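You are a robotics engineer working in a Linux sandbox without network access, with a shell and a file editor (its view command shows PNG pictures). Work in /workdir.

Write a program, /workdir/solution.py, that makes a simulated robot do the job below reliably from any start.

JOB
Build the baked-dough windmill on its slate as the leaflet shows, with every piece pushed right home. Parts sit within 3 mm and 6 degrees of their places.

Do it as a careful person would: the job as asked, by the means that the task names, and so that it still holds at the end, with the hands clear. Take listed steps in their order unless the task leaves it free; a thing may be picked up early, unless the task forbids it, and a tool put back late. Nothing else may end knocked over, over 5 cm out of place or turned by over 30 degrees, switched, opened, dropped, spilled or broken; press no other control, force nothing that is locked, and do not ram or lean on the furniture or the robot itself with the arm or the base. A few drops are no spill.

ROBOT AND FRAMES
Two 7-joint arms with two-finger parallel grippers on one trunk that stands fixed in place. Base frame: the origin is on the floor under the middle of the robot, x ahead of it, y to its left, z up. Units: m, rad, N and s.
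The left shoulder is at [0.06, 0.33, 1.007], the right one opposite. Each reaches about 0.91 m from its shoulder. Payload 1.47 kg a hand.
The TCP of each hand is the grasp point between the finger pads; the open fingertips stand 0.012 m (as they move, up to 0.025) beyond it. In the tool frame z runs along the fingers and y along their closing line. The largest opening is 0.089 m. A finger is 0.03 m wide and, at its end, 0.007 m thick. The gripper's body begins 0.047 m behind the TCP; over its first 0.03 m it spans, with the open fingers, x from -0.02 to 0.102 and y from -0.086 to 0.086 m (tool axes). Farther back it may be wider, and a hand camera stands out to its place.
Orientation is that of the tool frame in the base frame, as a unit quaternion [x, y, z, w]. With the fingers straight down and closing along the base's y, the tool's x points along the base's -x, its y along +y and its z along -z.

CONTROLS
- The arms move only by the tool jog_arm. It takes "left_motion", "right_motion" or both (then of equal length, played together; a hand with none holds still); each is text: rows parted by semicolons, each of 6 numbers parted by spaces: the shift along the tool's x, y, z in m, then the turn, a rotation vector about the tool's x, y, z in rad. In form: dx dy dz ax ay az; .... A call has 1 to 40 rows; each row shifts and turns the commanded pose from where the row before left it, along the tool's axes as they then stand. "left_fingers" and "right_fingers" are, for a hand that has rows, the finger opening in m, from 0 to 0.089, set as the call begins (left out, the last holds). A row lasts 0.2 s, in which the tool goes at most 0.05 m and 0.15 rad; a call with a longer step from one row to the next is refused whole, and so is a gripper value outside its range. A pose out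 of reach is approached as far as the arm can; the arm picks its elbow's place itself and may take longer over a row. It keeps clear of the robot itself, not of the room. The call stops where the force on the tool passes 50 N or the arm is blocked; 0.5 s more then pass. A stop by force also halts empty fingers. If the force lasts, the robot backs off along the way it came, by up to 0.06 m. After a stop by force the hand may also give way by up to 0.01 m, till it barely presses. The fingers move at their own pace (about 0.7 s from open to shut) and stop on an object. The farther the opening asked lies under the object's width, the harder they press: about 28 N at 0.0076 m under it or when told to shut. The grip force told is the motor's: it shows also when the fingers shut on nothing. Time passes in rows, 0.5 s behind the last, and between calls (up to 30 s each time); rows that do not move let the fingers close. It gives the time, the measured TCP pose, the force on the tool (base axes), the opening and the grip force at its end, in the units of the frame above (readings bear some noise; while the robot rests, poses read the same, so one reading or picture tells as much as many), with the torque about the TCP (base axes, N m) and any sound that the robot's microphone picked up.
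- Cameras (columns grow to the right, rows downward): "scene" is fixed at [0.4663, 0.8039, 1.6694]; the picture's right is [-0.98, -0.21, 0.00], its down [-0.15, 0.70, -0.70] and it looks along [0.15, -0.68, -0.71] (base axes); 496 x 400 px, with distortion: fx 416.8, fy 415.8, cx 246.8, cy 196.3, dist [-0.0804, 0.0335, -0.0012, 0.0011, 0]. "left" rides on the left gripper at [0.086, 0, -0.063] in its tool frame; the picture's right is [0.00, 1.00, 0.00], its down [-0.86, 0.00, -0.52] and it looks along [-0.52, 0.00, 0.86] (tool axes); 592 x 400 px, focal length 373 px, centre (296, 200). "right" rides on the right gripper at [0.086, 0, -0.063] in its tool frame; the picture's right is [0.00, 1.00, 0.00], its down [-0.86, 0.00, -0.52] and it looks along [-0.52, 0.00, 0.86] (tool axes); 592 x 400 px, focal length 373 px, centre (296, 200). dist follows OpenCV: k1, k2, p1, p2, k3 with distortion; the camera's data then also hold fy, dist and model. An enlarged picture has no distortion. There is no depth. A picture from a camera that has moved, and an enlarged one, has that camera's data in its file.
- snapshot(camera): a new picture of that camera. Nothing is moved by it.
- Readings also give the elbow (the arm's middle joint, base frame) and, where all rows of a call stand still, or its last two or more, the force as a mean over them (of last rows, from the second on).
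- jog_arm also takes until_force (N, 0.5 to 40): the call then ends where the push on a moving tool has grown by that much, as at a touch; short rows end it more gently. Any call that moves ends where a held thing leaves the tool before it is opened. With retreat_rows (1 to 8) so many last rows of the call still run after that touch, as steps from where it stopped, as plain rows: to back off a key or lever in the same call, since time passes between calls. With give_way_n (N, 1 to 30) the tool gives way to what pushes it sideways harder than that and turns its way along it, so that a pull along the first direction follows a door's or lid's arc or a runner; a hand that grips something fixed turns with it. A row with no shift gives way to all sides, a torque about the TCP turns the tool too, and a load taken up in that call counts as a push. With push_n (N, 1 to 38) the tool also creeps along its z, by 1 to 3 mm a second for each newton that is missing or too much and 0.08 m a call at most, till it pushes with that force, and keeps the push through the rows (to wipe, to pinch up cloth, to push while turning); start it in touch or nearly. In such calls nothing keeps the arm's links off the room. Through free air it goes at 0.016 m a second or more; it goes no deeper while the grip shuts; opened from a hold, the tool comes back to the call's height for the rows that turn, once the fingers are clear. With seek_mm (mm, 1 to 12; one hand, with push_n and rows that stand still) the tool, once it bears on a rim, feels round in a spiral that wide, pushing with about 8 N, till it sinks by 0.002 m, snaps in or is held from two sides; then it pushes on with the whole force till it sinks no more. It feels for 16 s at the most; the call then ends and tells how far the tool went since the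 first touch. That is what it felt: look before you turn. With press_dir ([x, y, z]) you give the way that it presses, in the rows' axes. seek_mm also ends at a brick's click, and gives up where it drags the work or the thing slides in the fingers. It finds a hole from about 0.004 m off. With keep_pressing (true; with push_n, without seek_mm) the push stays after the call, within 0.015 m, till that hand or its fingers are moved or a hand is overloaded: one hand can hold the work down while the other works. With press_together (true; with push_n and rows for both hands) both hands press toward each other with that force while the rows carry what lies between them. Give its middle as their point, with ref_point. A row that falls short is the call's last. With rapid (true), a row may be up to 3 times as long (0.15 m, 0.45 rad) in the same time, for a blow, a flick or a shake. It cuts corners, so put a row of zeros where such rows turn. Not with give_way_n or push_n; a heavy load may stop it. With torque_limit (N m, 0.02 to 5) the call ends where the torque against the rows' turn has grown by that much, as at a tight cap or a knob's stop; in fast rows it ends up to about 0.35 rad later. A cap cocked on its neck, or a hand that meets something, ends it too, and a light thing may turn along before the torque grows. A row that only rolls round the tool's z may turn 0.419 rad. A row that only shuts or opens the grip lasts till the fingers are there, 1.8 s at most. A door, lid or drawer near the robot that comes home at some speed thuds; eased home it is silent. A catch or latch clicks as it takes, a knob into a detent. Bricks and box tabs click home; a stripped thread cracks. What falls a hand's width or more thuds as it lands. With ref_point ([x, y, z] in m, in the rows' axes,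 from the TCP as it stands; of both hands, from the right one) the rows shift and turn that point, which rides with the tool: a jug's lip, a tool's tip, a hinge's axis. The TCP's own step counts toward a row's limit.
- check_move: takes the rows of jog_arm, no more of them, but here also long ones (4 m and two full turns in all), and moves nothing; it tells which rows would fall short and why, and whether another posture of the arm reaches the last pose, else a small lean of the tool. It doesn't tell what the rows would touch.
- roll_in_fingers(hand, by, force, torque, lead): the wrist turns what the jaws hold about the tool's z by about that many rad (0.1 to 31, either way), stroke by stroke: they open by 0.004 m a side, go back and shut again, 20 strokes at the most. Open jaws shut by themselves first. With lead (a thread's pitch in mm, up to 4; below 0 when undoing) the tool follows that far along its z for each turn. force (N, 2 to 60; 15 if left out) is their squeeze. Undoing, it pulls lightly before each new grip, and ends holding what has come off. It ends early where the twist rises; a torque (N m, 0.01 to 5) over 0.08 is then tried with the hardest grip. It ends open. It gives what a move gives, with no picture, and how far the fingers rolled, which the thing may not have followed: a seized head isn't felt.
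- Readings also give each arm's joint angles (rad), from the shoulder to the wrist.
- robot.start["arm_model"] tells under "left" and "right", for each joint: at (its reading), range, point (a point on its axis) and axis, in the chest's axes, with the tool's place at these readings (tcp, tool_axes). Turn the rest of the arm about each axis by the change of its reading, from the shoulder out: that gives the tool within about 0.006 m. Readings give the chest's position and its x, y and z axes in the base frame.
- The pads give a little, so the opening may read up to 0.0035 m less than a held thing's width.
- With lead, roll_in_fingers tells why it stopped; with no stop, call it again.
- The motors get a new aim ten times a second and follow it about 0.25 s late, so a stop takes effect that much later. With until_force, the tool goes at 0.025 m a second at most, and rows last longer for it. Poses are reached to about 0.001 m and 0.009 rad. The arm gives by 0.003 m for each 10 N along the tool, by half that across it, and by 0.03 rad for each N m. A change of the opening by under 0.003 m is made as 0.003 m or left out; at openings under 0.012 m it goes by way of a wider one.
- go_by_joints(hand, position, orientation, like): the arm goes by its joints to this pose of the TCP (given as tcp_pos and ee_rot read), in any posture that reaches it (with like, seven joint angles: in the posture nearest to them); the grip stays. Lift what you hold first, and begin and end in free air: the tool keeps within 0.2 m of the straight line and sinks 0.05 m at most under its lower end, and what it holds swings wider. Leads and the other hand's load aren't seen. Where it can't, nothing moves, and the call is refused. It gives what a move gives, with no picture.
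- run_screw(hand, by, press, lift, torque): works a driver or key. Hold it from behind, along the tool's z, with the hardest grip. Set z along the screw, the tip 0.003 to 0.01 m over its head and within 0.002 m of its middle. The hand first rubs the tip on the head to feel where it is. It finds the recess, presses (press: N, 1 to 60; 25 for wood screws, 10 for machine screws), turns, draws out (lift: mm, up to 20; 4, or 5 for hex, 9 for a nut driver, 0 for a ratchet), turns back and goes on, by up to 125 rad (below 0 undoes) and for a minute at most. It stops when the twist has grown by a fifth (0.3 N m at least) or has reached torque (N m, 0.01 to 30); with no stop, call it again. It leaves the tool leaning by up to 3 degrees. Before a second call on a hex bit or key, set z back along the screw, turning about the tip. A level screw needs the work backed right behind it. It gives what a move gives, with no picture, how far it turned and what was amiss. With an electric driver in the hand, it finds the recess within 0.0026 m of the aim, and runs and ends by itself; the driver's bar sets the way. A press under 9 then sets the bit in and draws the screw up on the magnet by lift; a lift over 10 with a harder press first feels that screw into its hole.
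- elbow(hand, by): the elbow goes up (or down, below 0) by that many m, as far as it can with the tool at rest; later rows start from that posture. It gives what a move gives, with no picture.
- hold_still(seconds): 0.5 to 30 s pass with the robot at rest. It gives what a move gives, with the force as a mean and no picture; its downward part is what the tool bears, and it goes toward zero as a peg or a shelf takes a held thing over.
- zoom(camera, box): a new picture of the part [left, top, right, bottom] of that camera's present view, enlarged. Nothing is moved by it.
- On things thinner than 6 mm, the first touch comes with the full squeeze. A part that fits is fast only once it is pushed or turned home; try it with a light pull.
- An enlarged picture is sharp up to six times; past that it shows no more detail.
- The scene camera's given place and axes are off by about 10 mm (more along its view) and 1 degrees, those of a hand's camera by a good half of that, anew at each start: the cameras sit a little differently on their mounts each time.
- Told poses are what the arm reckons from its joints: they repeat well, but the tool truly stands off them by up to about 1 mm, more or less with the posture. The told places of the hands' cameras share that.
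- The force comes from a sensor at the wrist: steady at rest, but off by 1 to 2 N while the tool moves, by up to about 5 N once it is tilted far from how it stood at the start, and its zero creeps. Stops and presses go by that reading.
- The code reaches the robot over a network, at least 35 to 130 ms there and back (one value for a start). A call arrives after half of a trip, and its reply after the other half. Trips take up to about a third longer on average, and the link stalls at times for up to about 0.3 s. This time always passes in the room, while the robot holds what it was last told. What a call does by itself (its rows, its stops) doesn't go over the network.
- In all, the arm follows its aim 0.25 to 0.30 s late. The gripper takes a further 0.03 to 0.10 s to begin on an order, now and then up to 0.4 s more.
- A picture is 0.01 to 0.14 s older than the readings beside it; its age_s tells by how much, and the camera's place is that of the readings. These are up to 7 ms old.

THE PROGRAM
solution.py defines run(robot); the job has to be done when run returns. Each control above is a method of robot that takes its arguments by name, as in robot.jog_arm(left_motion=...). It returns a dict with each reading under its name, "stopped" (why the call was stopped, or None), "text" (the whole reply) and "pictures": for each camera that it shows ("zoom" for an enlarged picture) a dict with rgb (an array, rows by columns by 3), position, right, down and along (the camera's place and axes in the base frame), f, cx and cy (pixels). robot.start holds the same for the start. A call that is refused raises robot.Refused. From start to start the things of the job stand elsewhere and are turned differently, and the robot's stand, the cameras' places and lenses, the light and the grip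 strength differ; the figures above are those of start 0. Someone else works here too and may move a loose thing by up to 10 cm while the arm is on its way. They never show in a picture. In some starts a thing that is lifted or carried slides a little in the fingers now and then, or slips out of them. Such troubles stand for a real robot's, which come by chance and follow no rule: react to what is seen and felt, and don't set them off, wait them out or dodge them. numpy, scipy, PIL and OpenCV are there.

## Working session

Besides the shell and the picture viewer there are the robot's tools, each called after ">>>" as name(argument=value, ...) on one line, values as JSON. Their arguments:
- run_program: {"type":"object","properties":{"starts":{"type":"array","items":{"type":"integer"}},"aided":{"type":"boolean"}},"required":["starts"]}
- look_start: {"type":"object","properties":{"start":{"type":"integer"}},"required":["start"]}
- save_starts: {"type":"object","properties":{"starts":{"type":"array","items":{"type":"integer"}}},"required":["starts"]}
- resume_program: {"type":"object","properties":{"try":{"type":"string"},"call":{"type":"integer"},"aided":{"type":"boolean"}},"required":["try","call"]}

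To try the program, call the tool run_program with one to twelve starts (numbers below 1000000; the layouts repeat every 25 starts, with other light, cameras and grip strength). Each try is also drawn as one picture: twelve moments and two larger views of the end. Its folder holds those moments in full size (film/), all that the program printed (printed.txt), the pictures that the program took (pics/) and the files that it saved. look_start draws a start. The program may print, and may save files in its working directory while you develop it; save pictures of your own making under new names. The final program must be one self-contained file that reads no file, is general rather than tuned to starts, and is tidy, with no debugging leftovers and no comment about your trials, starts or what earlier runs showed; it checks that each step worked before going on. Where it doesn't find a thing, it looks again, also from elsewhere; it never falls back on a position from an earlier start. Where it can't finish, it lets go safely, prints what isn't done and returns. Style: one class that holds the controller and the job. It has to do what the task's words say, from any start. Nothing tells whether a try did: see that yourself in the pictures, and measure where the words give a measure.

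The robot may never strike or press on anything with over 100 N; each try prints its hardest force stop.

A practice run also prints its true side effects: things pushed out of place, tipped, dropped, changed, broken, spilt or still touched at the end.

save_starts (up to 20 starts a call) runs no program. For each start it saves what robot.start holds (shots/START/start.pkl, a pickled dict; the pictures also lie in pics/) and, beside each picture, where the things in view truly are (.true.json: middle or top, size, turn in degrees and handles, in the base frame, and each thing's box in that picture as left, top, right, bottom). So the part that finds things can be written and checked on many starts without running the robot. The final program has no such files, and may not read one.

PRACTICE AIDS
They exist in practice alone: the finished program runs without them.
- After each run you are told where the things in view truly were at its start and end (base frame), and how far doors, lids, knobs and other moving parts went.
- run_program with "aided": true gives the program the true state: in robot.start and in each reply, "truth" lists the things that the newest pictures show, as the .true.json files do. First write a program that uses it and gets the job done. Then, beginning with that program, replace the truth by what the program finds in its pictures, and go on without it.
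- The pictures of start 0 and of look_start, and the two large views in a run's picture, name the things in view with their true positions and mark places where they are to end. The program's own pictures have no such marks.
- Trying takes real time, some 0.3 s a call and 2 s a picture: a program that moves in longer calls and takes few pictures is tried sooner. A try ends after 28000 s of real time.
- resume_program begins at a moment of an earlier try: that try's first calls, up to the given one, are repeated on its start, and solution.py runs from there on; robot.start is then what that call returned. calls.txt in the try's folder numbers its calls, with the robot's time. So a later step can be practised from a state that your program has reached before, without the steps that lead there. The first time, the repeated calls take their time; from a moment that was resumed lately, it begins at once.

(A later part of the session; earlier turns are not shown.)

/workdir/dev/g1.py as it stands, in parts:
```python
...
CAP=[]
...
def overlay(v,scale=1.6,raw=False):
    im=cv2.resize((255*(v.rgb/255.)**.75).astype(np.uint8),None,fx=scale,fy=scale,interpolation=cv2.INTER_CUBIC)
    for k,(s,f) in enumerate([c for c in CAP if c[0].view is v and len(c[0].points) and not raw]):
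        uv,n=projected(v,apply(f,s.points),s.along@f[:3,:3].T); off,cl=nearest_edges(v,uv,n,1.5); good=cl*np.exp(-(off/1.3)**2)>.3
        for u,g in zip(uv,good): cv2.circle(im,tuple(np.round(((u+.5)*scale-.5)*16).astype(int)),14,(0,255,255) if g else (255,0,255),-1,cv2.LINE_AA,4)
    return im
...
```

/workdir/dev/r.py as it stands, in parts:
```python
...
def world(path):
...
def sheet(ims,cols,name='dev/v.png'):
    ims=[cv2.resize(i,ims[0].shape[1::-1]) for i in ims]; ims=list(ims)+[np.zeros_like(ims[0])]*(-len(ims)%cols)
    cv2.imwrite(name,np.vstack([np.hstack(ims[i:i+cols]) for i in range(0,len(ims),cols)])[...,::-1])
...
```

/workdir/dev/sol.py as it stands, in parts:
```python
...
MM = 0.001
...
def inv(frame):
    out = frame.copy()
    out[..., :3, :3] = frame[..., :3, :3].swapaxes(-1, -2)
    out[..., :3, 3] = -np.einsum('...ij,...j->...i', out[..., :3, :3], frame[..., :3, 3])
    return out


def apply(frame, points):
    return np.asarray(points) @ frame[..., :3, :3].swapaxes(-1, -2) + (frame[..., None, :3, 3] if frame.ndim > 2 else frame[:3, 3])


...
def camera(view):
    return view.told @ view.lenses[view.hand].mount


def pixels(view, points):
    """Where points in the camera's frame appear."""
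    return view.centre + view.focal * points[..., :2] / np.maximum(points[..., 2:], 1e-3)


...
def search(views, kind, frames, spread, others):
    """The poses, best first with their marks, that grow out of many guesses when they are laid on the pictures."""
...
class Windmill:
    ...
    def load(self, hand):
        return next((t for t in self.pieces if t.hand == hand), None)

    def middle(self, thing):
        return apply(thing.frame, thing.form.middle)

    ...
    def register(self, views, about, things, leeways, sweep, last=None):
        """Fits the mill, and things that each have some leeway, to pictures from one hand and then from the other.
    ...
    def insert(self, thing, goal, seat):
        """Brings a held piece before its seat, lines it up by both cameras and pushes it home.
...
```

View /workdir/dev/v.png

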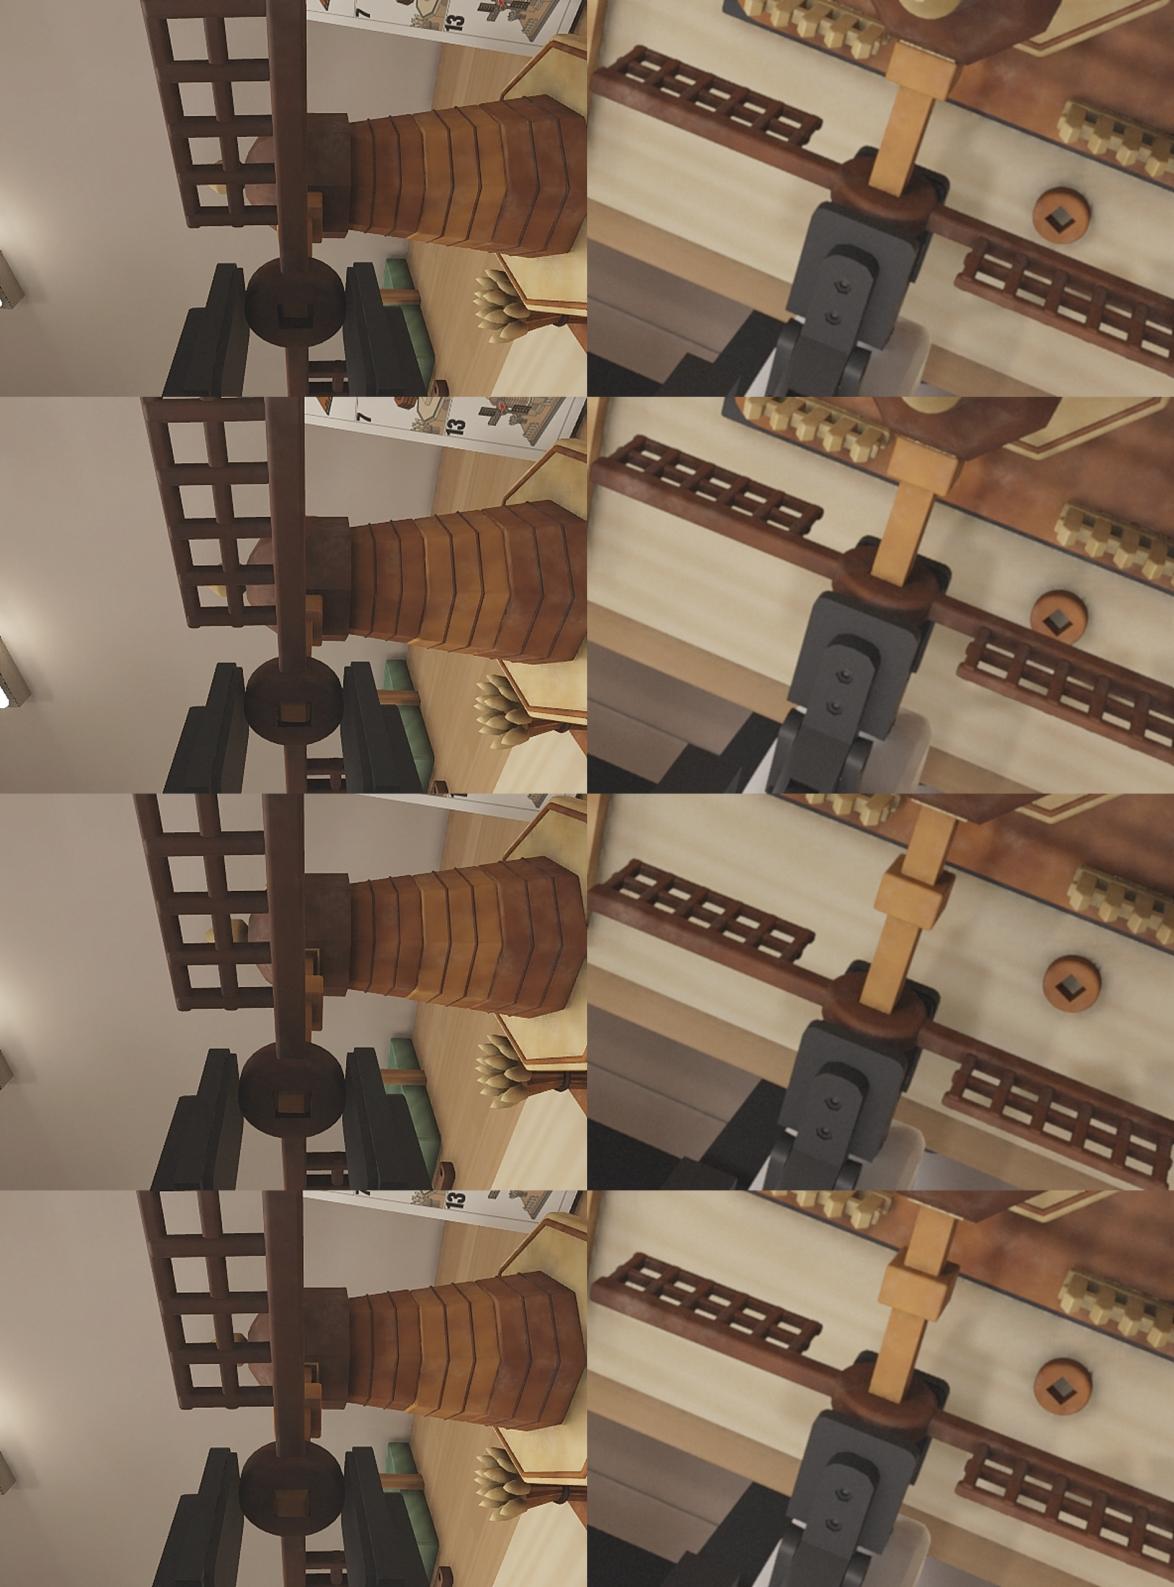

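```bash
cd /workdir && export OMP_NUM_THREADS=1 && python - <<'E'
import glob,re
for f in sorted(glob.glob('runs/029*/log.txt')+glob.glob('runs/03*/log.txt')):
    L=open(f).read().split('\n'); o=f.split('/')[1][9:]; cur=None; S={}
    for l in L:
        m=re.search(r'MOUNT (.*?) real',l)
        if m: cur=m[1]; S[cur]=dict(p=[],f=[],s=[],d='',w='')
        if cur:
            m=re.search(r'picked None o (\S+) F (\S+)',l)
            if m: S[cur]['p'].append(f'{float(m[1])*1e3:.1f}/{m[2]}')
            m=re.search(r'slide_in (\w)',l)
            if m: S[cur]['s'].append(m[1])
    print(o,' | '.join(f"{k[:5]} {','.join(S[k]['p'][:3])} {''.join(S[k]['s'])}" for k in ('axle','dark sail','light sail','hub cap') if k in S))
E
python - <<'E'
import sys; sys.path.insert(0,'dev'); sys.argv=['x']
from g1 import *
ims=[]
for n in (553,567):
    w,V,s=world(f'runs/031_start246/s0{n}_reg.pkl'); th=[w.all[i] for i in s['i']]; CAP.clear(); about,lee,*more=s['args']
    w.register(V,about,th,lee,8)
    ims+=[overlay(v,1.5) for v in V]
sheet(ims,2)
E
```

```text
200 axle 17.3/10.4 T | dark  30.4/8.2 T | light 30.4/8.3 T | hub c 25.9/5.8 T
201 axle 17.2/8.1 FT | dark  30.8/6.8 T | light 30.8/6.2 T | hub c 25.6/3.9 T
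203 axle 17.2/10.8 T | dark  30.4/8.7 T | light 30.4/8.2 T | hub c 26.0/6.6 T
204 axle 17.2/8.1 T | dark  30.8/6.7 T | light 30.4/7.9 T | hub c 26.0/5.8 T
205 axle 17.1/6.5 T | dark  30.9/5.2 T | light 30.9/5.8 T | hub c 26.1/4.3 T
207 axle 17.2/10.2 T | dark  30.8/7.1 T | light 30.4/7.8 T | hub c 25.6/4.7 T
208 axle 17.1/9.1 T | dark  30.5/7.5 T | light 30.5/5.8 T | hub c 25.5/4.3 T
210 axle 17.2/9.1 T | dark  30.4/7.4 T | light 30.4/7.0 T | hub c 26.0/4.9 T
212 axle 17.3/8.3 T | dark  30.2/7.6,30.2/7.7,31.0/7.0 T | light 30.2/7.5,31.0/7.4 FTT | hub c 25.6/4.8 T
217 axle 17.1/9.9 T | dark  30.4/6.2 T | light 30.4/6.2 T | hub c 26.1/4.8 T
227 axle 17.1/7.9 T | dark  30.8/5.3 T | light 30.8/6.1 T | hub c 25.9/2.5 T
231 axle 17.0/8.6 T | dark  30.7/6.4 T | light 30.7/6.9 T | hub c 26.0/5.6 T
234 axle 17.2/11.0 T | dark  30.4/9.0 T | light 30.4/8.9 T | hub c 26.0/4.6 T
236 axle 17.3/10.5 T | dark  30.7/7.1 T | light 30.7/7.2 T | hub c 25.7/5.5 T
237 axle 17.2/10.4 T | dark  30.4/8.6 T | light 30.4/7.7,30.8/6.8 T | hub c 25.6/4.7 T
238 axle 17.2/8.6 T | dark  30.7/6.5 T | light 30.7/6.5 T | hub c 26.1/5.3 T
239 axle 16.7/12.8 T | dark  30.5/9.6 T | light 30.5/9.8 T | hub c 25.9/4.5 T
240 axle 17.2/8.0 T | dark  30.7/6.5 T | light 30.7/5.3 T | hub c 26.0/5.2 T
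241 axle 17.2/9.3 T | dark  30.9/6.1 T | light 30.4/5.3 T | hub c 26.0/4.7 T
243 axle 17.3/8.4 T | dark  30.8/6.9 T | light 30.5/5.9 T | hub c 25.9/3.8 T
226 axle 17.2/8.5 T | dark  30.8/6.6 T | light 30.8/6.2 T | hub c 25.6/4.1 T
232 axle 17.1/10.3 T | dark  30.8/7.0 T | light 30.4/7.5 T | hub c 25.8/5.6 T
236 axle 17.3/11.8 T | dark  30.7/6.6 T | light 30.7/6.5 T | hub c 25.9/5.3,25.9/5.8 T
242 axle 17.3/8.8 T | dark  30.4/8.1 T | light 30.4/7.4 T | hub c 25.6/5.6 T
244 axle 17.2/10.3 T | dark  30.8/6.9 T | light 30.4/8.2 T | hub c 26.0/5.1 T
245 axle 17.3/9.0 T | dark  30.4/7.0 T | light 30.4/6.8 T | hub c 26.0/4.6 T
246 axle 17.3/8.8 T | dark  31.0/6.7,31.0/5.7,30.2/7.0 FF
247 axle 17.2/8.6 T | dark  30.8/6.5 T | light 30.8/5.5 T | hub c 26.0/5.3 T
248 axle 17.1/11.5 T | dark  30.4/8.8 T | light 30.4/7.9 T | hub c 25.5/5.1 T
249 axle 17.3/8.5 T | dark  30.2/6.4 T | light 31.0/7.3 T | hub c 25.9/6.0 T
```

View /workdir/dev/v.png

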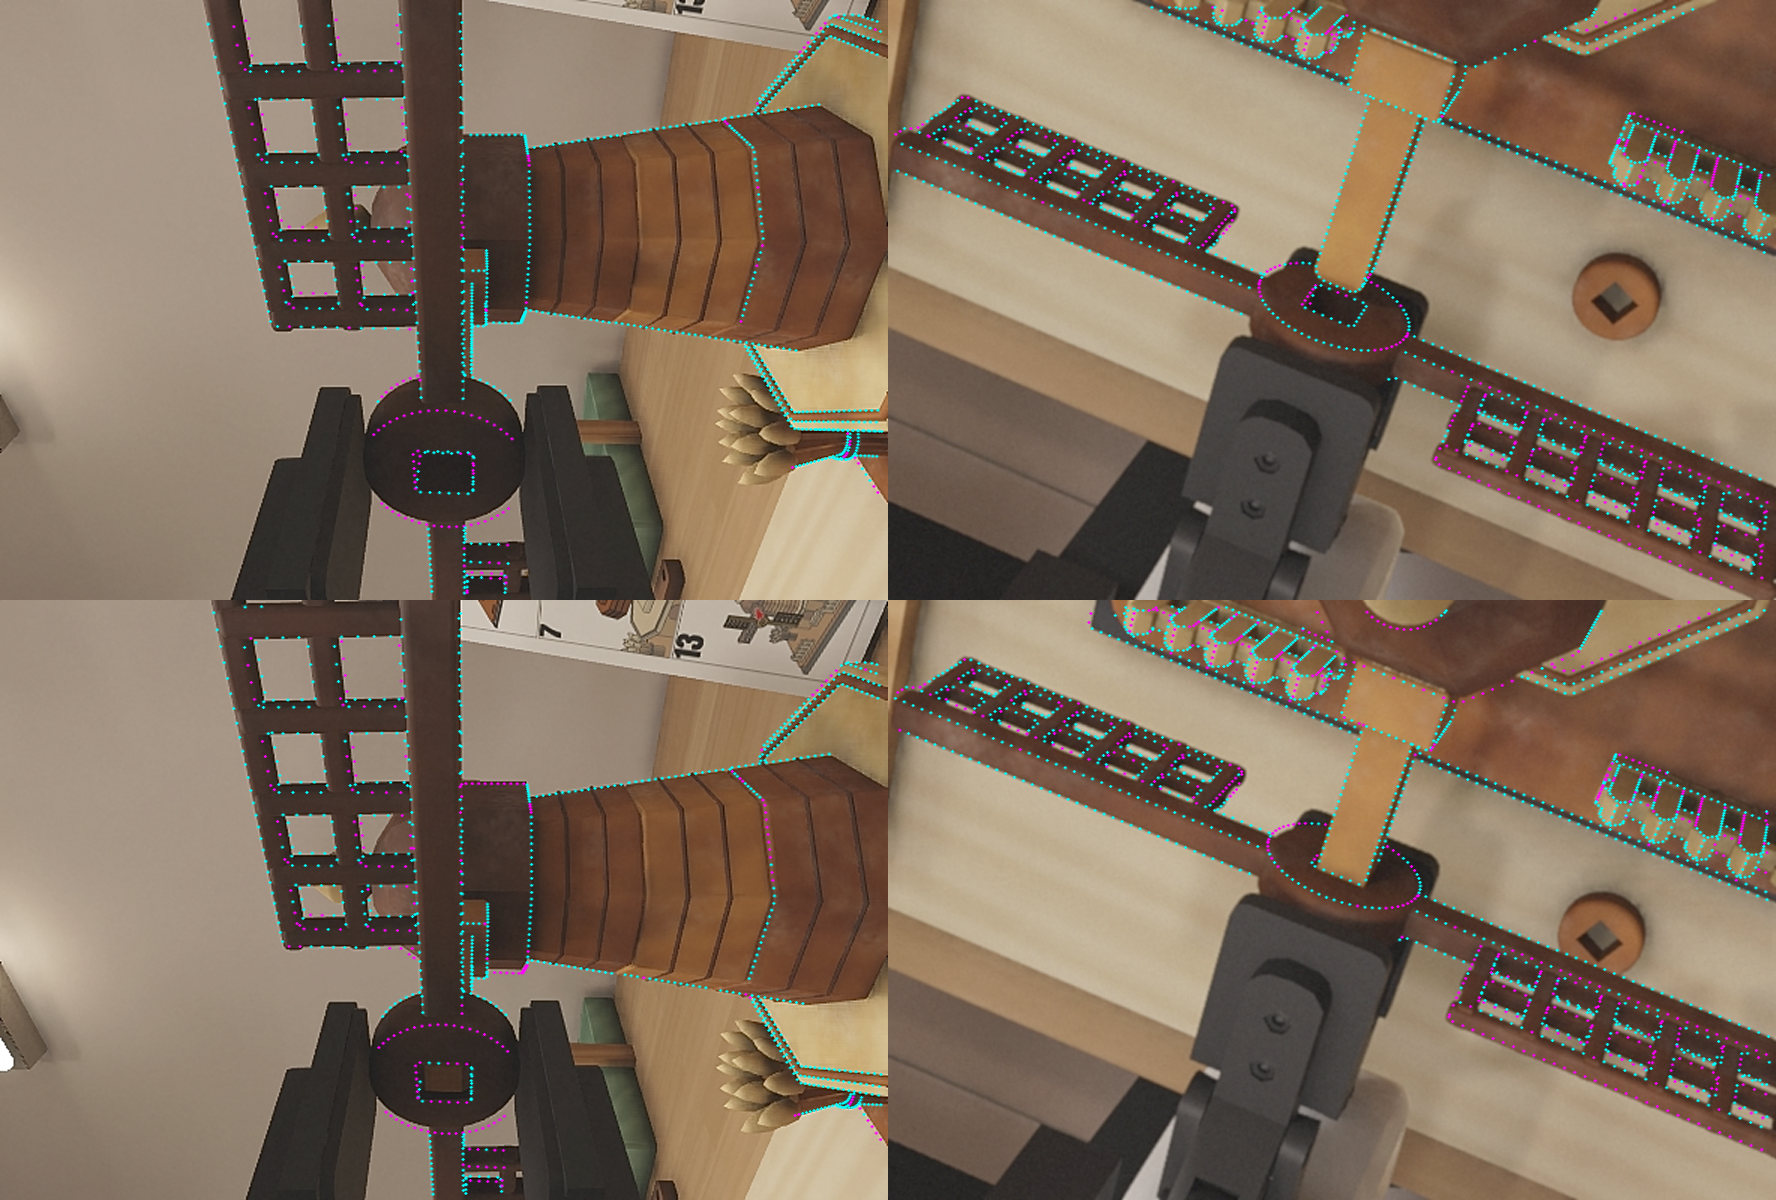

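```bash
cd /workdir && export OMP_NUM_THREADS=1 && python - <<'E'
import sys; sys.path.insert(0,'dev'); sys.argv=['x']
from r import *
import re
for d in sorted(glob.glob('runs/031_*')+glob.glob('runs/030_*')):
    L=open(d+'/log.txt').read().split('\n'); o=d[-3:]
    for nm in ('dark sail','light sail'):
        a=[i for i,l in enumerate(L) if 'MOUNT '+nm in l]
        if not a: continue
        b=next(i for i in range(a[0],len(L)) if 'slide_in' in L[i]); seg=L[a[0]:b]
        fe=[eval(re.search(r'felt (\[.*?\])',l)[1]) for l in seg if 'felt' in l]
        ns=[int(l.split()[0]) for l in seg if 'short' in l]
        s=pickle.load(open(f'{d}/s{ns[-1]:04d}_reg.pkl','rb')); th=s['things'][s['i'][0]]; h=th['hand']; n=s['now']
        R=Rotation.from_quat(n[h+'_ee_rot']).as_matrix()
        dz=np.array(fe)-fe[0]
        o+=f" | {nm[:1]} {h[0]} o{n[h+'_opening']*1e3:.1f} F{n[h+'_finger_force']} y{R[:,1].round(1)} z{R[:,2].round(1)} fx{dz[:,0].min():.1f}"
    print(o)
E
python - <<'E'
import sys; sys.path.insert(0,'dev'); sys.argv=['x']
from r import *
ims=[]
for n in (550,553,563,567,570,591):
    w,V,s=world(f'runs/031_start246/s0{n}_reg.pkl'); th=w.all[s['i'][0]]; v=V[0]
    c=pixels(v,apply(inv(camera(v)),w.middle(th))); k=v.focal/apply(inv(camera(v)),w.middle(th))[2]*MM
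    sc=11/k; im=cv2.resize((255*np.clip(v.rgb/110.,0,1)**.7).astype(np.uint8),None,fx=sc,fy=sc,interpolation=cv2.INTER_CUBIC)
    ims.append(cv2.getRectSubPix(im,(440,400),tuple(map(float,c*sc))))
sheet(ims,3)
E
```

```text
227 | d l o30.8 F5.3 y[ 0.  0. -1.] z[1. 0. 0.] fx-0.3 | l r o30.8 F5.1 y[-0.   1.  -0.1] z[1. 0. 0.] fx-0.4
231 | d l o30.7 F6.5 y[ 0.  0. -1.] z[ 1. -0.  0.] fx-0.8 | l r o30.7 F6.9 y[-0.  1.  0.] z[1. 0. 0.] fx-0.2
234 | d l o30.4 F8.6 y[ 0.  0. -1.] z[ 1. -0.  0.] fx-0.3 | l r o30.4 F8.3 y[-0.  1.  0.] z[1. 0. 0.] fx-0.3
236 | d l o30.7 F7.2 y[ 0.  0. -1.] z[1. 0. 0.] fx0.0 | l r o30.5 F7.2 y[-0.   1.   0.1] z[1. 0. 0.] fx0.0
237 | d l o30.4 F8.5 y[0.  0.7 0.7] z[ 0.9  0.4 -0.4] fx-0.6 | l r o30.8 F6.4 y[-0.  1. -0.] z[ 1.   0.  -0.3] fx-0.2
238 | d l o30.7 F5.9 y[ 0. -0. -1.] z[1. 0. 0.] fx-0.2 | l r o30.7 F6.2 y[-0.  1. -0.] z[1. 0. 0.] fx-0.2
239 | d l o30.5 F9.7 y[-0.   0.7  0.7] z[ 0.9  0.4 -0.4] fx-0.2 | l r o30.5 F10.2 y[-0.  -0.7  0.7] z[ 0.9 -0.4 -0.4] fx-0.1
240 | d l o30.7 F5.8 y[ 0.  0. -1.] z[ 1. -0.  0.] fx0.0 | l r o30.7 F5.4 y[-0.  1. -0.] z[ 1.  0. -0.] fx0.0
241 | d l o30.9 F6.8 y[ 0. -0. -1.] z[1. 0. 0.] fx-0.4 | l r o30.4 F4.9 y[-0.   0.9  0.5] z[ 1.  -0.1  0.2] fx-0.2
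243 | d l o30.8 F7.1 y[ 0. -0. -1.] z[1. 0. 0.] fx-0.3 | l r o30.5 F6.8 y[ 0.   0.9 -0.5] z[ 1.  -0.1 -0.2] fx0.0
226 | d l o30.8 F6.5 y[ 0. -0. -1.] z[ 1. -0.  0.] fx-0.3 | l r o30.8 F5.0 y[-0.  1.  0.] z[ 1.  0. -0.] fx-0.5
232 | d l o30.8 F6.6 y[ 0. -0. -1.] z[ 1.  -0.1  0. ] fx-0.2 | l r o30.4 F7.8 y[0.  0.9 0.5] z[ 1.  -0.2  0.2] fx0.0
236 | d l o30.7 F6.7 y[ 0.  0. -1.] z[1. 0. 0.] fx-0.3 | l r o30.7 F6.1 y[-0.  1.  0.] z[1. 0. 0.] fx-0.2
242 | d l o30.1 F7.3 y[ 0.  -0.3 -1. ] z[ 1.   0.3 -0.1] fx-0.3 | l r o30.1 F7.0 y[-0.   0.8  0.5] z[ 1.  -0.1  0.2] fx-0.1
244 | d l o30.8 F6.0 y[ 0. -0. -1.] z[ 1. -0.  0.] fx-0.2 | l r o30.4 F7.9 y[ 0.   0.9 -0.5] z[ 1.  -0.1 -0.2] fx-0.1
245 | d l o30.4 F7.1 y[ 0.  0. -1.] z[1. 0. 0.] fx-0.1 | l r o30.4 F7.3 y[-0.  1. -0.] z[1. 0. 0.] fx-0.5
246 | d l o31.0 F7.5 y[ 0.1  0.  -1. ] z[1.  0.  0.1] fx-0.5
247 | d l o30.8 F5.8 y[ 0. -0. -1.] z[1.  0.3 0. ] fx-0.1 | l r o30.8 F6.0 y[-0.  1.  0.] z[1. 0. 0.] fx-0.1
248 | d l o30.4 F9.0 y[ 0.  0. -1.] z[ 1. -0.  0.] fx-0.1 | l r o30.4 F7.5 y[-0.  1.  0.] z[1. 0. 0.] fx-0.2
249 | d l o30.2 F6.0 y[ 0.  -0.3 -1. ] z[ 1.   0.3 -0.1] fx-0.8 | l r o31.0 F6.9 y[-0.  1.  0.] z[1. 0. 0.] fx-0.2
```

View /workdir/dev/v.png

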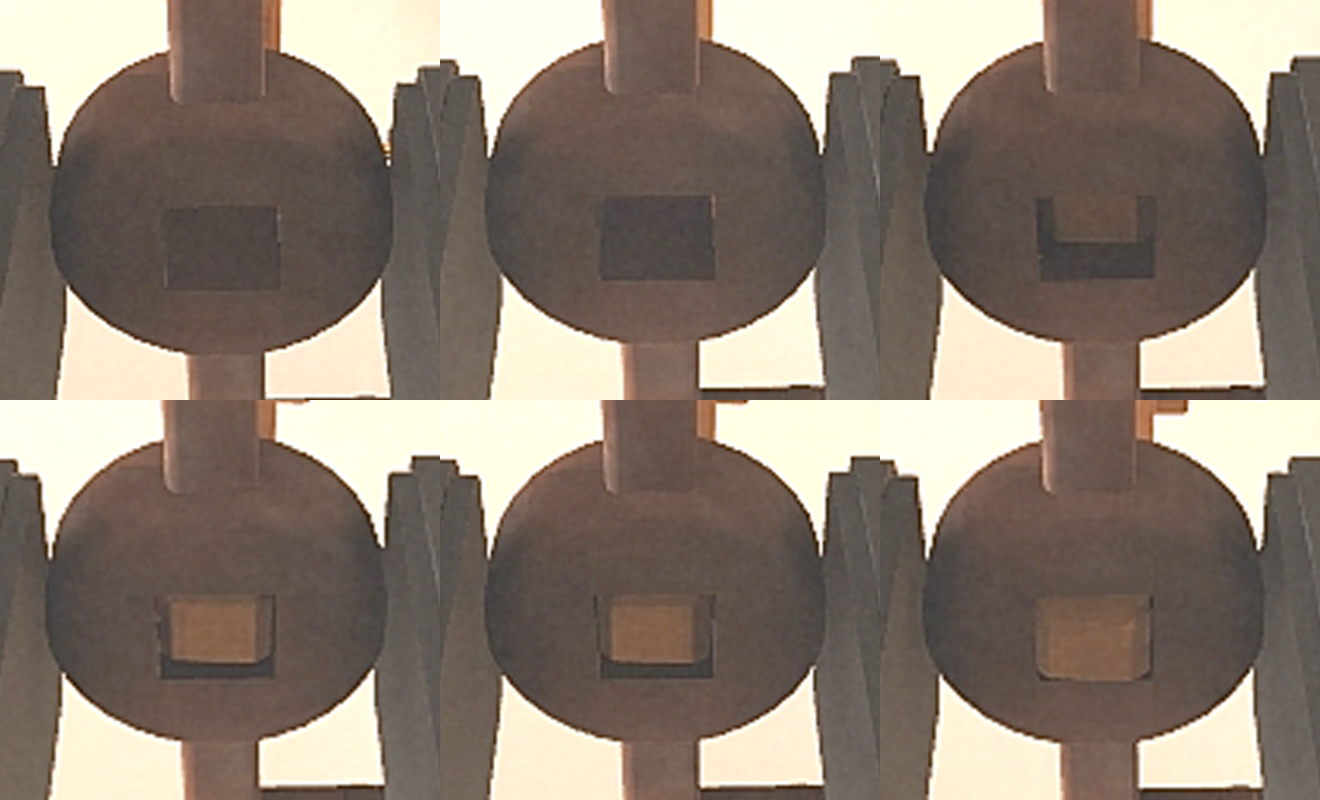

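```bash
cd /workdir && wc -l src/* && cat build.sh && sed -n 600,960p src/g_main.py
```

```text
   215 src/a_geom.py
    77 src/b_arm.py
   151 src/c_parts.py
   200 src/d_sight.py
   222 src/e_hunt.py
   141 src/f_plan.py
  1104 src/g_main.py
  2110 total
#!/bin/sh
# build.sh: dev/sol.py only; build.sh go: plain solution.py; build.sh dev "{cfg}" [state.pkl ...]: solution.py with hooks
cd /workdir && cat src/[a-h]_*.py > dev/sol.py
[ "$1" = go ] && cp dev/sol.py solution.py
if [ "$1" = dev ]; then
  cp dev/sol.py solution.py; echo "CFG=${2:-dict()}" >> solution.py
  shift; shift
  python -c "import base64,zlib,sys; print('CFG[\"states\"]=%r'%[base64.b64encode(zlib.compress(open(f,'rb').read())).decode() for f in sys.argv[1:]])" "$@" >> solution.py
  cat dev/hooks.py >> solution.py
fi
python -m py_compile solution.py dev/sol.py
            chosen.append(spots[np.where(room > 0.008, merit, -1).argmax()])
            room[length(spots - chosen[-1]) < 0.13] = 0
        return chosen

    def seat_station(self, thing, seat):
        goal = seat.parent.frame @ seat.place
        station = self.station(thing, goal, goal[:3, 2] * (seat.depth + HOVER), self.near(goal[:3, 3], thing))
        station.seat = seat
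        station.gaps[:, station.grips.makeshift], station.least[:, station.grips.makeshift] = -np.inf, np.inf
        return station

    def near(self, place, but):
        cloud = self.cloud(but)
        return cloud[length(cloud - place) < 0.3]

    def rests(self, thing):
        """Stations at which a piece may be set down to be taken anew: on a free spot, or with its tab in a free slot."""
        kind, stations = thing.kind, []
        for spot in self.free_spots(thing, 3):
            cloud = self.near([*spot, TABLE], thing)
            for stance, cost in [(stance, 0) for stance in kind.steady] + [(lean, LAST_RESORT) for lean in kind.leans]:
                folds = np.sum(kind.alike[:, :3, :3] @ stance[2, :3] @ stance[2, :3] > 0.999)
                for turn in spin(Z, np.arange(0, 360 / folds, 30)) @ stance @ pose(-kind.form.middle):
                    height = self.ground(spot) - apply(turn, kind.form.corners)[:, 2].min()
                    stations.append(self.station(thing, shifted(turn, [*spot, height]), Z * LIFT, cloud, cost))
        for (x, y), turn in product(((0, -11), (-72, -70), (72, -70)), (0, 180)) if kind.sunk == 0 else ():
            place = at_mm(x, y, 0) @ spin(Z, turn)
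            if nearness(kind.form, self.base.frame @ place, self.cloud(thing, self.base)) > 3 * MM:
                stations.append(self.seat_station(thing, SimpleNamespace(parent=self.base, place=place, depth=9 * MM)))
        return stations

    def route(self, thing, seat):
        """The hold with which to take a piece: to its seat, or to a rest from which it can get there in one or two more moves."""
        ideal = seat.parent.frame @ seat.place
        off = apply(inv(ideal), self.middle(thing)) - thing.form.middle
        rise = ideal[:3, 2] * (seat.depth + HOVER - off[2]) if length(off[:2]) < 6 * MM and abs(off[2]) < seat.depth else Z * LIFT
        source, target = self.station(thing, thing.frame, rise, self.near(self.middle(thing), thing)), self.seat_station(thing, seat)
        best = self.link(source, target)
        if not best or best.cost > 6:
            rests, worst = self.rests(thing), best.cost - 1 if best else 20
            for rest in sorted(rests, key=lambda r: least_between(source, r) + least_between(r, target))[:25]:
                second = self.link(rest, target, min(worst, 2 * worst - least_between(source, rest)))
                first = second and self.link(source, rest, 2 * worst - second.cost)
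                if first:
                    best, worst = first, (first.cost + second.cost) / 2
            if not best and self.link(source, source):
                lasts = list(islice((rest for rest in sorted(rests, key=lambda r: least_between(r, target)) if self.link(rest, target)), 40))
                pairs = sorted(product(rests, lasts), key=lambda pair: least_between(source, pair[0]) + least_between(*pair))[:400]
                best = next(filter(None, (self.link(*pair) and self.link(source, pair[0]) for pair in pairs)), None)
        return best

    def route_aside(self, thing):
        """The hold with which to take a piece to a free spot."""
        source, best = self.station(thing, thing.frame, Z * LIFT, self.near(self.middle(thing), thing)), None
        for rest in sorted(self.rests(thing), key=lambda r: least_between(source, r))[:25]:
            best = not rest.seat and self.link(source, rest, best.cost if best else np.inf) or best
        return best

    # ------------------------------------------------------------ handling

    def close_on(self, thing, plan):
        """Takes hold of a piece where it is; gives the tool pose that was aimed at."""
        hand, wide = plan.hand, openings(plan.width)[0] * MM
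        self.park(OTHER[hand])
        if self.drift(hand) > 0.5:
            self.park(hand)
        self.travel(hand, plan.start @ plan.tool @ BACK_OFF, wide)
        self.spot(thing, [self.look(hand)])
        goal = nearest_alike(thing.kind, thing.frame, plan.start) @ plan.tool
        self.glide(hand, goal @ at_mm(0, 0, -45))
        if not self.glide(hand, goal, 4 * MM, until_force=5):
            if length((self.tool(hand) - goal)[:3, 3]) > 3.5 * MM:
                self.lose(thing, 'could not be reached by the fingers')
            self.glide(hand, shifted(self.tool(hand), Z * MM))
        self.move(hand, opening=plan.width + 1.5 * MM)
        for thing.width in (plan.width, plan.width - 3 * MM):
            self.move(hand, opening=thing.width - (2 if thing.kind.wheel else 3 if plan.width < 0.015 else 4) * MM, rest=3)
            if self.gripping(hand):
                break
        if not self.gripping(hand) or abs(self.opening(hand) - thing.width + MM) > 3 * MM:
            self.lose(thing, 'is not between the fingers')
        return goal

    def pick(self, thing, plan):
        """Takes a piece up."""
        hand, goal = plan.hand, self.close_on(thing, plan)
        thing.hand, thing.studied = hand, False
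        thing.grasp = shifted(inv(plan.tool), (inv(self.tool(hand)) @ goal)[:3, 3] * [1, 0, 1])
        self.glide(hand, shifted(self.tool(hand), plan.rise), 6 * MM, rest=1)

    def let_go(self, hand):
        """Opens the fingers and draws them back."""
        thing = self.load(hand)
        if thing:
            thing.hand = None
        self.move(hand, opening=openings(thing.width)[0] * MM if thing else self.opening(hand) + PLAY * MM, rest=3)
        self.move(hand, np.vstack([straight(self.tool(hand), self.tool(hand) @ at_mm(0, 0, -24), 8 * MM),
                                   straight(self.tool(hand) @ at_mm(0, 0, -24), self.tool(hand) @ BACK_OFF)]))

    def set_down(self, thing, goal):
        hand = thing.hand
        self.travel(hand, shifted(goal, Z * LIFT) @ inv(thing.grasp))
        self.glide(hand, shifted(goal, Z * 12 * MM) @ inv(thing.grasp))
        self.glide(hand, shifted(goal, -Z * 4 * MM) @ inv(thing.grasp), 2 * MM, until_force=3)
        self.let_go(hand)
        thing.frame = goal
        if self.settled(thing) is goal:
            thing.mark = 0

    def draw_out(self, thing):
        """Draws a piece that offers no hold some way into the open, with the fingertips on top of it."""
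        form, middle = thing.form, self.middle(thing)
        cloud, skin = self.near(middle, thing), apply(thing.frame, form.skin)
        top = skin[np.argmax(skin[:, 2] - length((skin - middle)[:, :2]))]
        ways = 0.04 * unit(SPHERE[238:262] * [1, 1, 0]) + RANDOM.normal(size=(24, 3)) * [0.01, 0.01, 0]
        way = max(ways, key=lambda way: sum(nearness(form, shifted(thing.frame, share * way + 3 * MM * Z), cloud) for share in (0.2, 0.4, 0.7, 1)))
        tools = [pose(top + 8 * MM * Z) @ upright(-along) @ spin(Z, roll) @ spin(X, 180) @ pose(-Z * tip(0))
                 for along, roll in product(SPHERE[SPHERE[:, 2] < -0.6], range(0, 360, 45))]
        costs = np.array(self.efforts(np.array(tools), way + LIFT * Z)) + 3 * np.array(tools)[:, 2, 2]
        for side, index in zip(*np.unravel_index(np.argsort(costs, axis=None)[:np.isfinite(costs).sum()], costs.shape)):
            hand, tool, shut = HANDS[side], tools[index], gripper(4, 4)
            stages = (tool @ BACK_OFF, tool, shifted(tool, -8 * MM * Z), shifted(tool, way - 8 * MM * Z))
            if all(min(nearness(shut, stage, cloud), self.headroom(shut, stage)) > 2 * MM for stage in stages):
                self.park(OTHER[hand])
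                self.travel(hand, tool @ BACK_OFF, 4 * MM)
                self.glide(hand, tool, 0.01)
                self.glide(hand, shifted(tool, -12 * MM * Z), MM, until_force=2.5)
                self.glide(hand, shifted(self.tool(hand), way), 3 * MM, until_force=6)
                self.glide(hand, shifted(self.tool(hand), 8 * MM * Z) @ BACK_OFF, 0.01)
                thing.frame = shifted(thing.frame, way / 2)
                break
        self.lose(thing, 'offered no hold where it lay')

    def slides(self, fit, thing):
        """The likeliest poses of a piece that may have slid or twisted between the fingers, by the pictures of a fit."""
        kind, pivot, others = thing.kind, self.tool(thing.hand) @ pose(Z * 0.012), self.screens(thing)

        def varied(frame, count, spread):
            moves = RANDOM.normal(size=(count, 6)) * spread
            return pivot @ pose(moves[:, :3], moves[:, 3:]) @ inv(pivot) @ frame

        guesses = [frame for _, frame in search(fit.views, kind, varied(thing.frame, 10000, SLID), [2 * MM] * 3 + [0.05] * 3, others)]
        guesses, fits = [*guesses, *varied(thing.frame, 16, TWISTED)], []
        for share in (1, 0.6, 0.3):
            reaches = (12 * share + 2, 6 * share + 2, 3, 2)
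            fits += [refine(fit.views, kind.form, guess, [2 * MM] * 3 + [0.04] * 3, reaches, others) for guess in guesses]
            fits.sort(key=lambda found: -found[1])
            guesses = [guess for frame, *_ in fits[:2] for guess in varied(frame, 6, share * TWISTED)]
        return [frame for frame, *_ in fits[:2]]

    def sight(self, eyes, thing, goal, seat, last=None, engaged=False):
        """Fits a held piece and its seat to new pictures, going on from the last fit if that still serves; None if they do not show.

        The fit tells the tool pose at which the piece would be home, the axes of its seat, and how far that itself stands out.
        """
        parent, hand, held, rim = seat.parent, thing.hand, thing.frame, self.rim(thing, seat)
        views = [self.look(eye, (rim + self.middle(thing)) / 2, 0.12) for eye in eyes]
        if thing.kind.wheel:
            views.append(self.look(hand, self.middle(thing), 0.06))
        things, leeways = [thing], [IN_HAND]
        if parent is not self.base:
            things, leeways = [thing, parent], [IN_HAND, SEATED if parent.frame[2, 2] > 0.5 else HUNG]
        fits = [self.register(views, rim, things, leeways, 8, last)] if last else []
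        if not last or max(np.subtract(last.marks, fits[0].marks)) > 0.1:
            fits += [self.register(views, rim, things, leeways, sweep) for sweep in (8, 28)]
            best = max(fits, key=lambda fit: sum(fit.marks))
            for thing.frame in self.slides(best, thing) if not engaged and best.marks[1] < CLEAR else ():
                fits += [self.register(views, rim, things, leeways, sweep) for sweep in (8, 28)]
        fit = max(fits, key=lambda fit: sum(fit.marks) - np.dot((15, 0.6), offset(thing.kind, fit.frames[0], held)))
        thing.frame, thing.grasp = fit.start, inv(self.tool(hand)) @ fit.start
        found = (fit.moved @ parent.frame if parent is self.base else fit.frames[1]) @ seat.place
        play = (found - fit.moved @ parent.frame @ seat.place)[:3, 3]
        fit.home = shifted(fit.moved @ goal, play) @ inv(fit.frames[0]) @ self.tool(hand)
        fit.axes, fit.slack = found[:3, :3], max(0, play @ found[:3, 2])
        return fit if min(fit.marks) > FOUND else None

    def rim(self, thing, seat):
        """Where a piece first meets its seat."""
        return apply(seat.parent.frame @ seat.place, Z * (seat.depth + min(0, thing.form.corners[:, 2].min())))

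    def short_of(self, thing, fit):
        """By what shift and turn, in the axes of its seat, a held piece is off its place."""
        return (miss((fit.home @ thing.grasp)[None], thing.frame[None])[0].reshape(2, 3) @ fit.axes).ravel()

    def line_up(self, eyes, thing, goal, seat, aside):
        """Brings a held piece just before its seat, a little shifted and turned aside; gives the last fit.

        A push that misses would twist the piece or shift the tower, so it takes a sure fit; a little less so with each new hold.
        """
        fit, level, needed = None, goal[2, 2] ** 2 < 0.5, SURE - 0.03 * thing.doubts
        for _ in range(5):
            fit = self.sight(eyes, thing, goal, seat, fit if fit and fit.marks[1] > needed else None)
            if not fit:
                self.base.mark = 0
                raise RuntimeError(f'the {thing.name} or its seat does not look as it should')
            fit.home = nudged(fit.home, (fit.home @ thing.grasp)[:3, 3], aside)
            error, sure = self.short_of(thing, fit), fit.marks[1] > needed
            self.glide(thing.hand, shifted(fit.home, fit.axes[:, 2] * (seat.depth + (6 * MM if sure else 12 * MM))), 6 * MM)
            if sure and length(error[:2]) < (0.8 if level else 1.5) * MM and length(error[3:]) < 0.02:
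                break
        if not sure:
            thing.doubts += 1
            raise RuntimeError(f'the {thing.name} does not show well enough in the hand')
        if length(self.short_of(thing, fit)[3:]) > 0.06:
            raise RuntimeError(f'the hand cannot turn the {thing.name} to its seat')
        return fit

    def lower_in(self, thing, seat, fit):
        """Presses a piece down into its seat; tells whether it may be let go.

        The grip narrows a socket, so a piece that has one only comes down the last of the way as the fingers open.
        """
        self.glide(thing.hand, shifted(fit.home, fit.axes[:, 2] * -3 * MM), 2 * MM, until_force=7 if seat.parent is self.base else 4)
        return self.short_of(thing, fit)[2] < (seat.depth + MM if thing.form.holes else 3 * MM)

    def slide_in(self, eyes, thing, goal, seat, fit):
        """Pushes a piece level into its seat; tells whether it is home.

        The tower tips under a push that is too light to be felt on the move, so the hand goes by stages and feels and looks between them.
        """
        hand, axis, seen, allowed = thing.hand, fit.axes[:, 2], fit, 0
        calm = self.felt(hand)
        heights = [seat.depth - 4.5 * MM, *np.linspace(seat.depth - 7.5 * MM, 3 * MM, round(seat.depth / 0.005))]
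        for stage, height in enumerate(heights):
            if not self.glide(hand, shifted(fit.home, axis * (height - allowed)), 2 * MM, until_force=4):
                return False
            push = (self.felt(hand) - calm) @ axis / TIPPING
            latest = self.sight(eyes, thing, goal, seat, seen, engaged=True)
            seen = latest or seen
            yielded = (fit.home - seen.home)[:3, 3] @ axis
            shifts = not latest or latest.marks[0] < fit.marks[0] - 0.22 or push + (yielded - allowed) / (3.5 * MM) > 1 or yielded > 5 * MM
            if shifts and (height > heights[-1] or push > 0.5):
                return False
            allowed = yielded if stage else 0
        self.glide(hand, shifted(fit.home, -axis * (np.clip(allowed + seen.slack, -MM, 4 * MM) + 0.5 * MM)), MM, until_force=4)
        return True

    def felt(self, hand):
        self.now = self.robot.hold_still(seconds=1)
        return np.array(self.now[hand + '_force'])

    def insert(self, thing, goal, seat):
        """Brings a held piece before its seat, lines it up by both cameras and pushes it home.

        A level one is aimed a little high, as an axle lifts easily; one on the tower toward a line just before its axis,
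        so that the play does not add up when the sails are pushed on. The tries end early where they make the seat give way.
        """
        hand, ideal = thing.hand, seat.parent.frame @ seat.place
        level, lean = ideal[2, 2] < 0.5, (apply(self.base.frame, TOWER - 0.5 * MM * Y) - ideal[:3, 3]) * [1, 1, 0]
        bias = Z * 0.3 * MM if level else np.clip(0.6 * lean, -0.6 * MM, 0.6 * MM) * (length(lean) < 0.01)
        self.travel(hand, shifted(goal, ideal[:3, 2] * (seat.depth + HOVER)) @ inv(thing.grasp))
        eyes, first = self.watch(hand, thing, self.rim(thing, seat)), None
        for count, (*aside, turn) in enumerate(DITHER):
            shift = ideal[:3, :2] @ aside if count > 1 else bias
            fit = self.line_up(eyes, thing, goal, seat, np.append(shift, ideal[:3, 2] * turn / thing.form.radius))
            first = first or fit
            if level and ((first.home - fit.home)[:3, 3] @ fit.axes[:, 2] > 3.5 * MM or fit.marks[0] < first.marks[0] - 0.15):
                break
            self.jolted = level
            if self.slide_in(eyes, thing, goal, seat, fit) if level else self.lower_in(thing, seat, fit):
                self.let_go(hand)
                thing.frame, thing.seat = ideal, seat
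                return self.verify(thing, eyes)
            self.glide(hand, shifted(self.tool(hand), fit.axes[:, 2] * (seat.depth + 10 * MM - self.short_of(thing, fit)[2])), 3 * MM)
        raise RuntimeError(f'the {thing.name} does not go in')

    def home_or_cocked(self, fit, thing):
        """The fitted pose of a piece in its seat, unless one in which it is stuck on its way in suits the pictures markedly better."""
        form, tilt = thing.form, 8 * MM / thing.form.radius
        others = [(other, fit.moved @ frame, margin) for other, frame, margin in self.screens(thing)]
        moves = RANDOM.normal(size=(8000, 6)) * [2 * MM, 2 * MM, 4 * MM, tilt, tilt, tilt / 3]
        guesses = fit.moved @ thing.frame @ pose(form.middle + 6 * MM * Z + moves[:, :3], moves[:, 3:]) @ pose(-form.middle)
        frames = [fit.frames[0], *(frame for _, frame in search(fit.views, thing.kind, guesses, [2 * MM] * 3 + [tilt / 2] * 3, others))]
        home, *marks = (refine(fit.views, form, frame, NEARLY / 3, (2, 1.5), others)[1] for frame in frames)
        return frames[np.argmax([home + 0.09, *marks])]

    def sits(self, thing, views):
        """Whether pictures show a piece where it should be on the mill, and the pose that they show."""
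        fit = max((self.register(views, self.middle(thing), [thing], [LOOSE], sweep) for sweep in (8, 28)), key=lambda fit: sum(fit.marks))
        thing.mark = fit.marks[1]
        frame = inv(fit.moved) @ (fit.frames[0] if thing.mark > PLAIN else self.home_or_cocked(fit, thing))
        shift, angle = offset(thing.kind, frame, thing.frame)
        return thing.mark > FOUND and shift < 2.5 * MM and angle < 4 * DEG + 1.5 * MM / thing.form.radius, frame

    def verify(self, thing, eyes):
        """Checks that a piece that was let go sits right, if need be from more sides."""
        good, frame = self.sits(thing, [self.look(eye, self.middle(thing), field) for eye in eyes for field in (0.12, 1)])
        if not good:
            views = self.study(thing, 0.15)
            good, frame = self.sits(thing, views) if views else (good, frame)
        if not good:
            thing.frame, thing.mark = frame, thing.mark if thing.mark > PLAIN else 0
            raise RuntimeError(f'the {thing.name} does not sit right')
        self.note(thing, frame)

    def note(self, thing, frame):
        """Takes a piece to be home in its seat, and as far aside within its play as a fitted pose tells."""
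        ideal = thing.seat.parent.frame @ thing.seat.place
        thing.frame = ideal @ pose((apply(inv(ideal) @ frame, thing.form.middle) - thing.form.middle) * [1, 1, 0])

    def due(self, thing):
        """Where a built piece would be if no joint had play."""
        return self.due(thing.seat.parent) @ thing.seat.place if thing.seat else thing.frame

    def fit_tower(self, views, about, tower):
        """Fits the pieces of the tower where they were or, if that does not serve, from starts farther and farther back."""
        known, fits = [thing.frame for thing in tower], []
        for frames in [known] + [[shifted(self.due(thing), back * MM * self.base.frame[:3, 1]) for thing in tower] for back in range(0, 14, 2)]:
            for thing, frame in zip(tower, frames):
                thing.frame = frame
            fits.append(self.register(views, about, tower, [LOOSE] * len(tower), 8))
            if fits[-1].marks[1] > 0.78 and min(fits[-1].marks[:6]) > CLEAR:
                break
        for thing, frame in zip(tower, known):
            thing.frame = frame
        return max(fits, key=lambda fit: 4 * fit.marks[0] + sum(fit.marks))

    def gauge(self):
        """Fits the tower piece by piece to a picture from each side; gives how far the roof and what it carries are off on average."""
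        tower, target = [t for t in self.built if t.frame[2, 3] > self.base.frame[2, 3] + 0.03], apply(self.base.frame, TOWER + 0.09 * Z)
        self.park(HANDS[1])
        views = [self.look(hand, target, 0.3) for hand in HANDS if self.aim(hand, [target], 0.36, slanting(-50 * SIDE[hand], 60), but=self.things())]
        fit = len(views) == 2 and self.fit_tower(views, target, tower)
        if not fit or min(fit.marks[:6]) < FOUND:
            self.park(HANDS[0])
            raise RuntimeError('the tower does not show well')
        offsets = []
        for thing, frame, mark in zip(tower, inv(fit.moved) @ np.array(fit.frames), fit.marks[1:]):
            seat = thing.seat.parent.frame @ thing.seat.place
            if mark < FOUND or ('storey' in thing.name and offset(thing.kind, frame, seat)[0] > 3 * MM):
                frame = seat
            self.note(thing, frame)
            offsets.append(apply(frame, thing.form.middle) - apply(self.due(thing), thing.form.middle))
        return np.mean(offsets[4:], axis=0) * [1, 1, 0]

    def place(self, thing, goal, station):
        if station.seat:
            self.insert(thing, goal, station.seat)
        else:
            self.set_down(thing, goal)

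    def put_away(self, thing):
        """Lays a held piece on the board: in a steady stance if the hold allows one, else as it hangs."""
        side, grips = HANDS.index(thing.hand), holds(thing.kind)
        hold = length((grips.tools - inv(thing.grasp))[:, :3].reshape(-1, 12)).argmin()
        self.park(OTHER[thing.hand])
        for rest in sorted(self.rests(thing), key=lambda r: r.least[side, hold] + (5 if r.seat else 0)):
            while not self.probe(rest, side, hold):
                pass
            if np.isfinite(rest.least[side, hold]):
                self.place(thing, rest.frames[self.best_turn(rest, side, hold)], rest)
                thing.mark = thing.mark if rest.seat else 0
                return
        self.abandon(thing)

    def abandon(self, thing):
        """Lowers a piece from the parked hand until it or the hand meets the board, and lets it go."""
        hand = thing.hand
        self.park(OTHER[hand])
        self.park(hand)
        for spot in self.free_spots(thing, 6):
```

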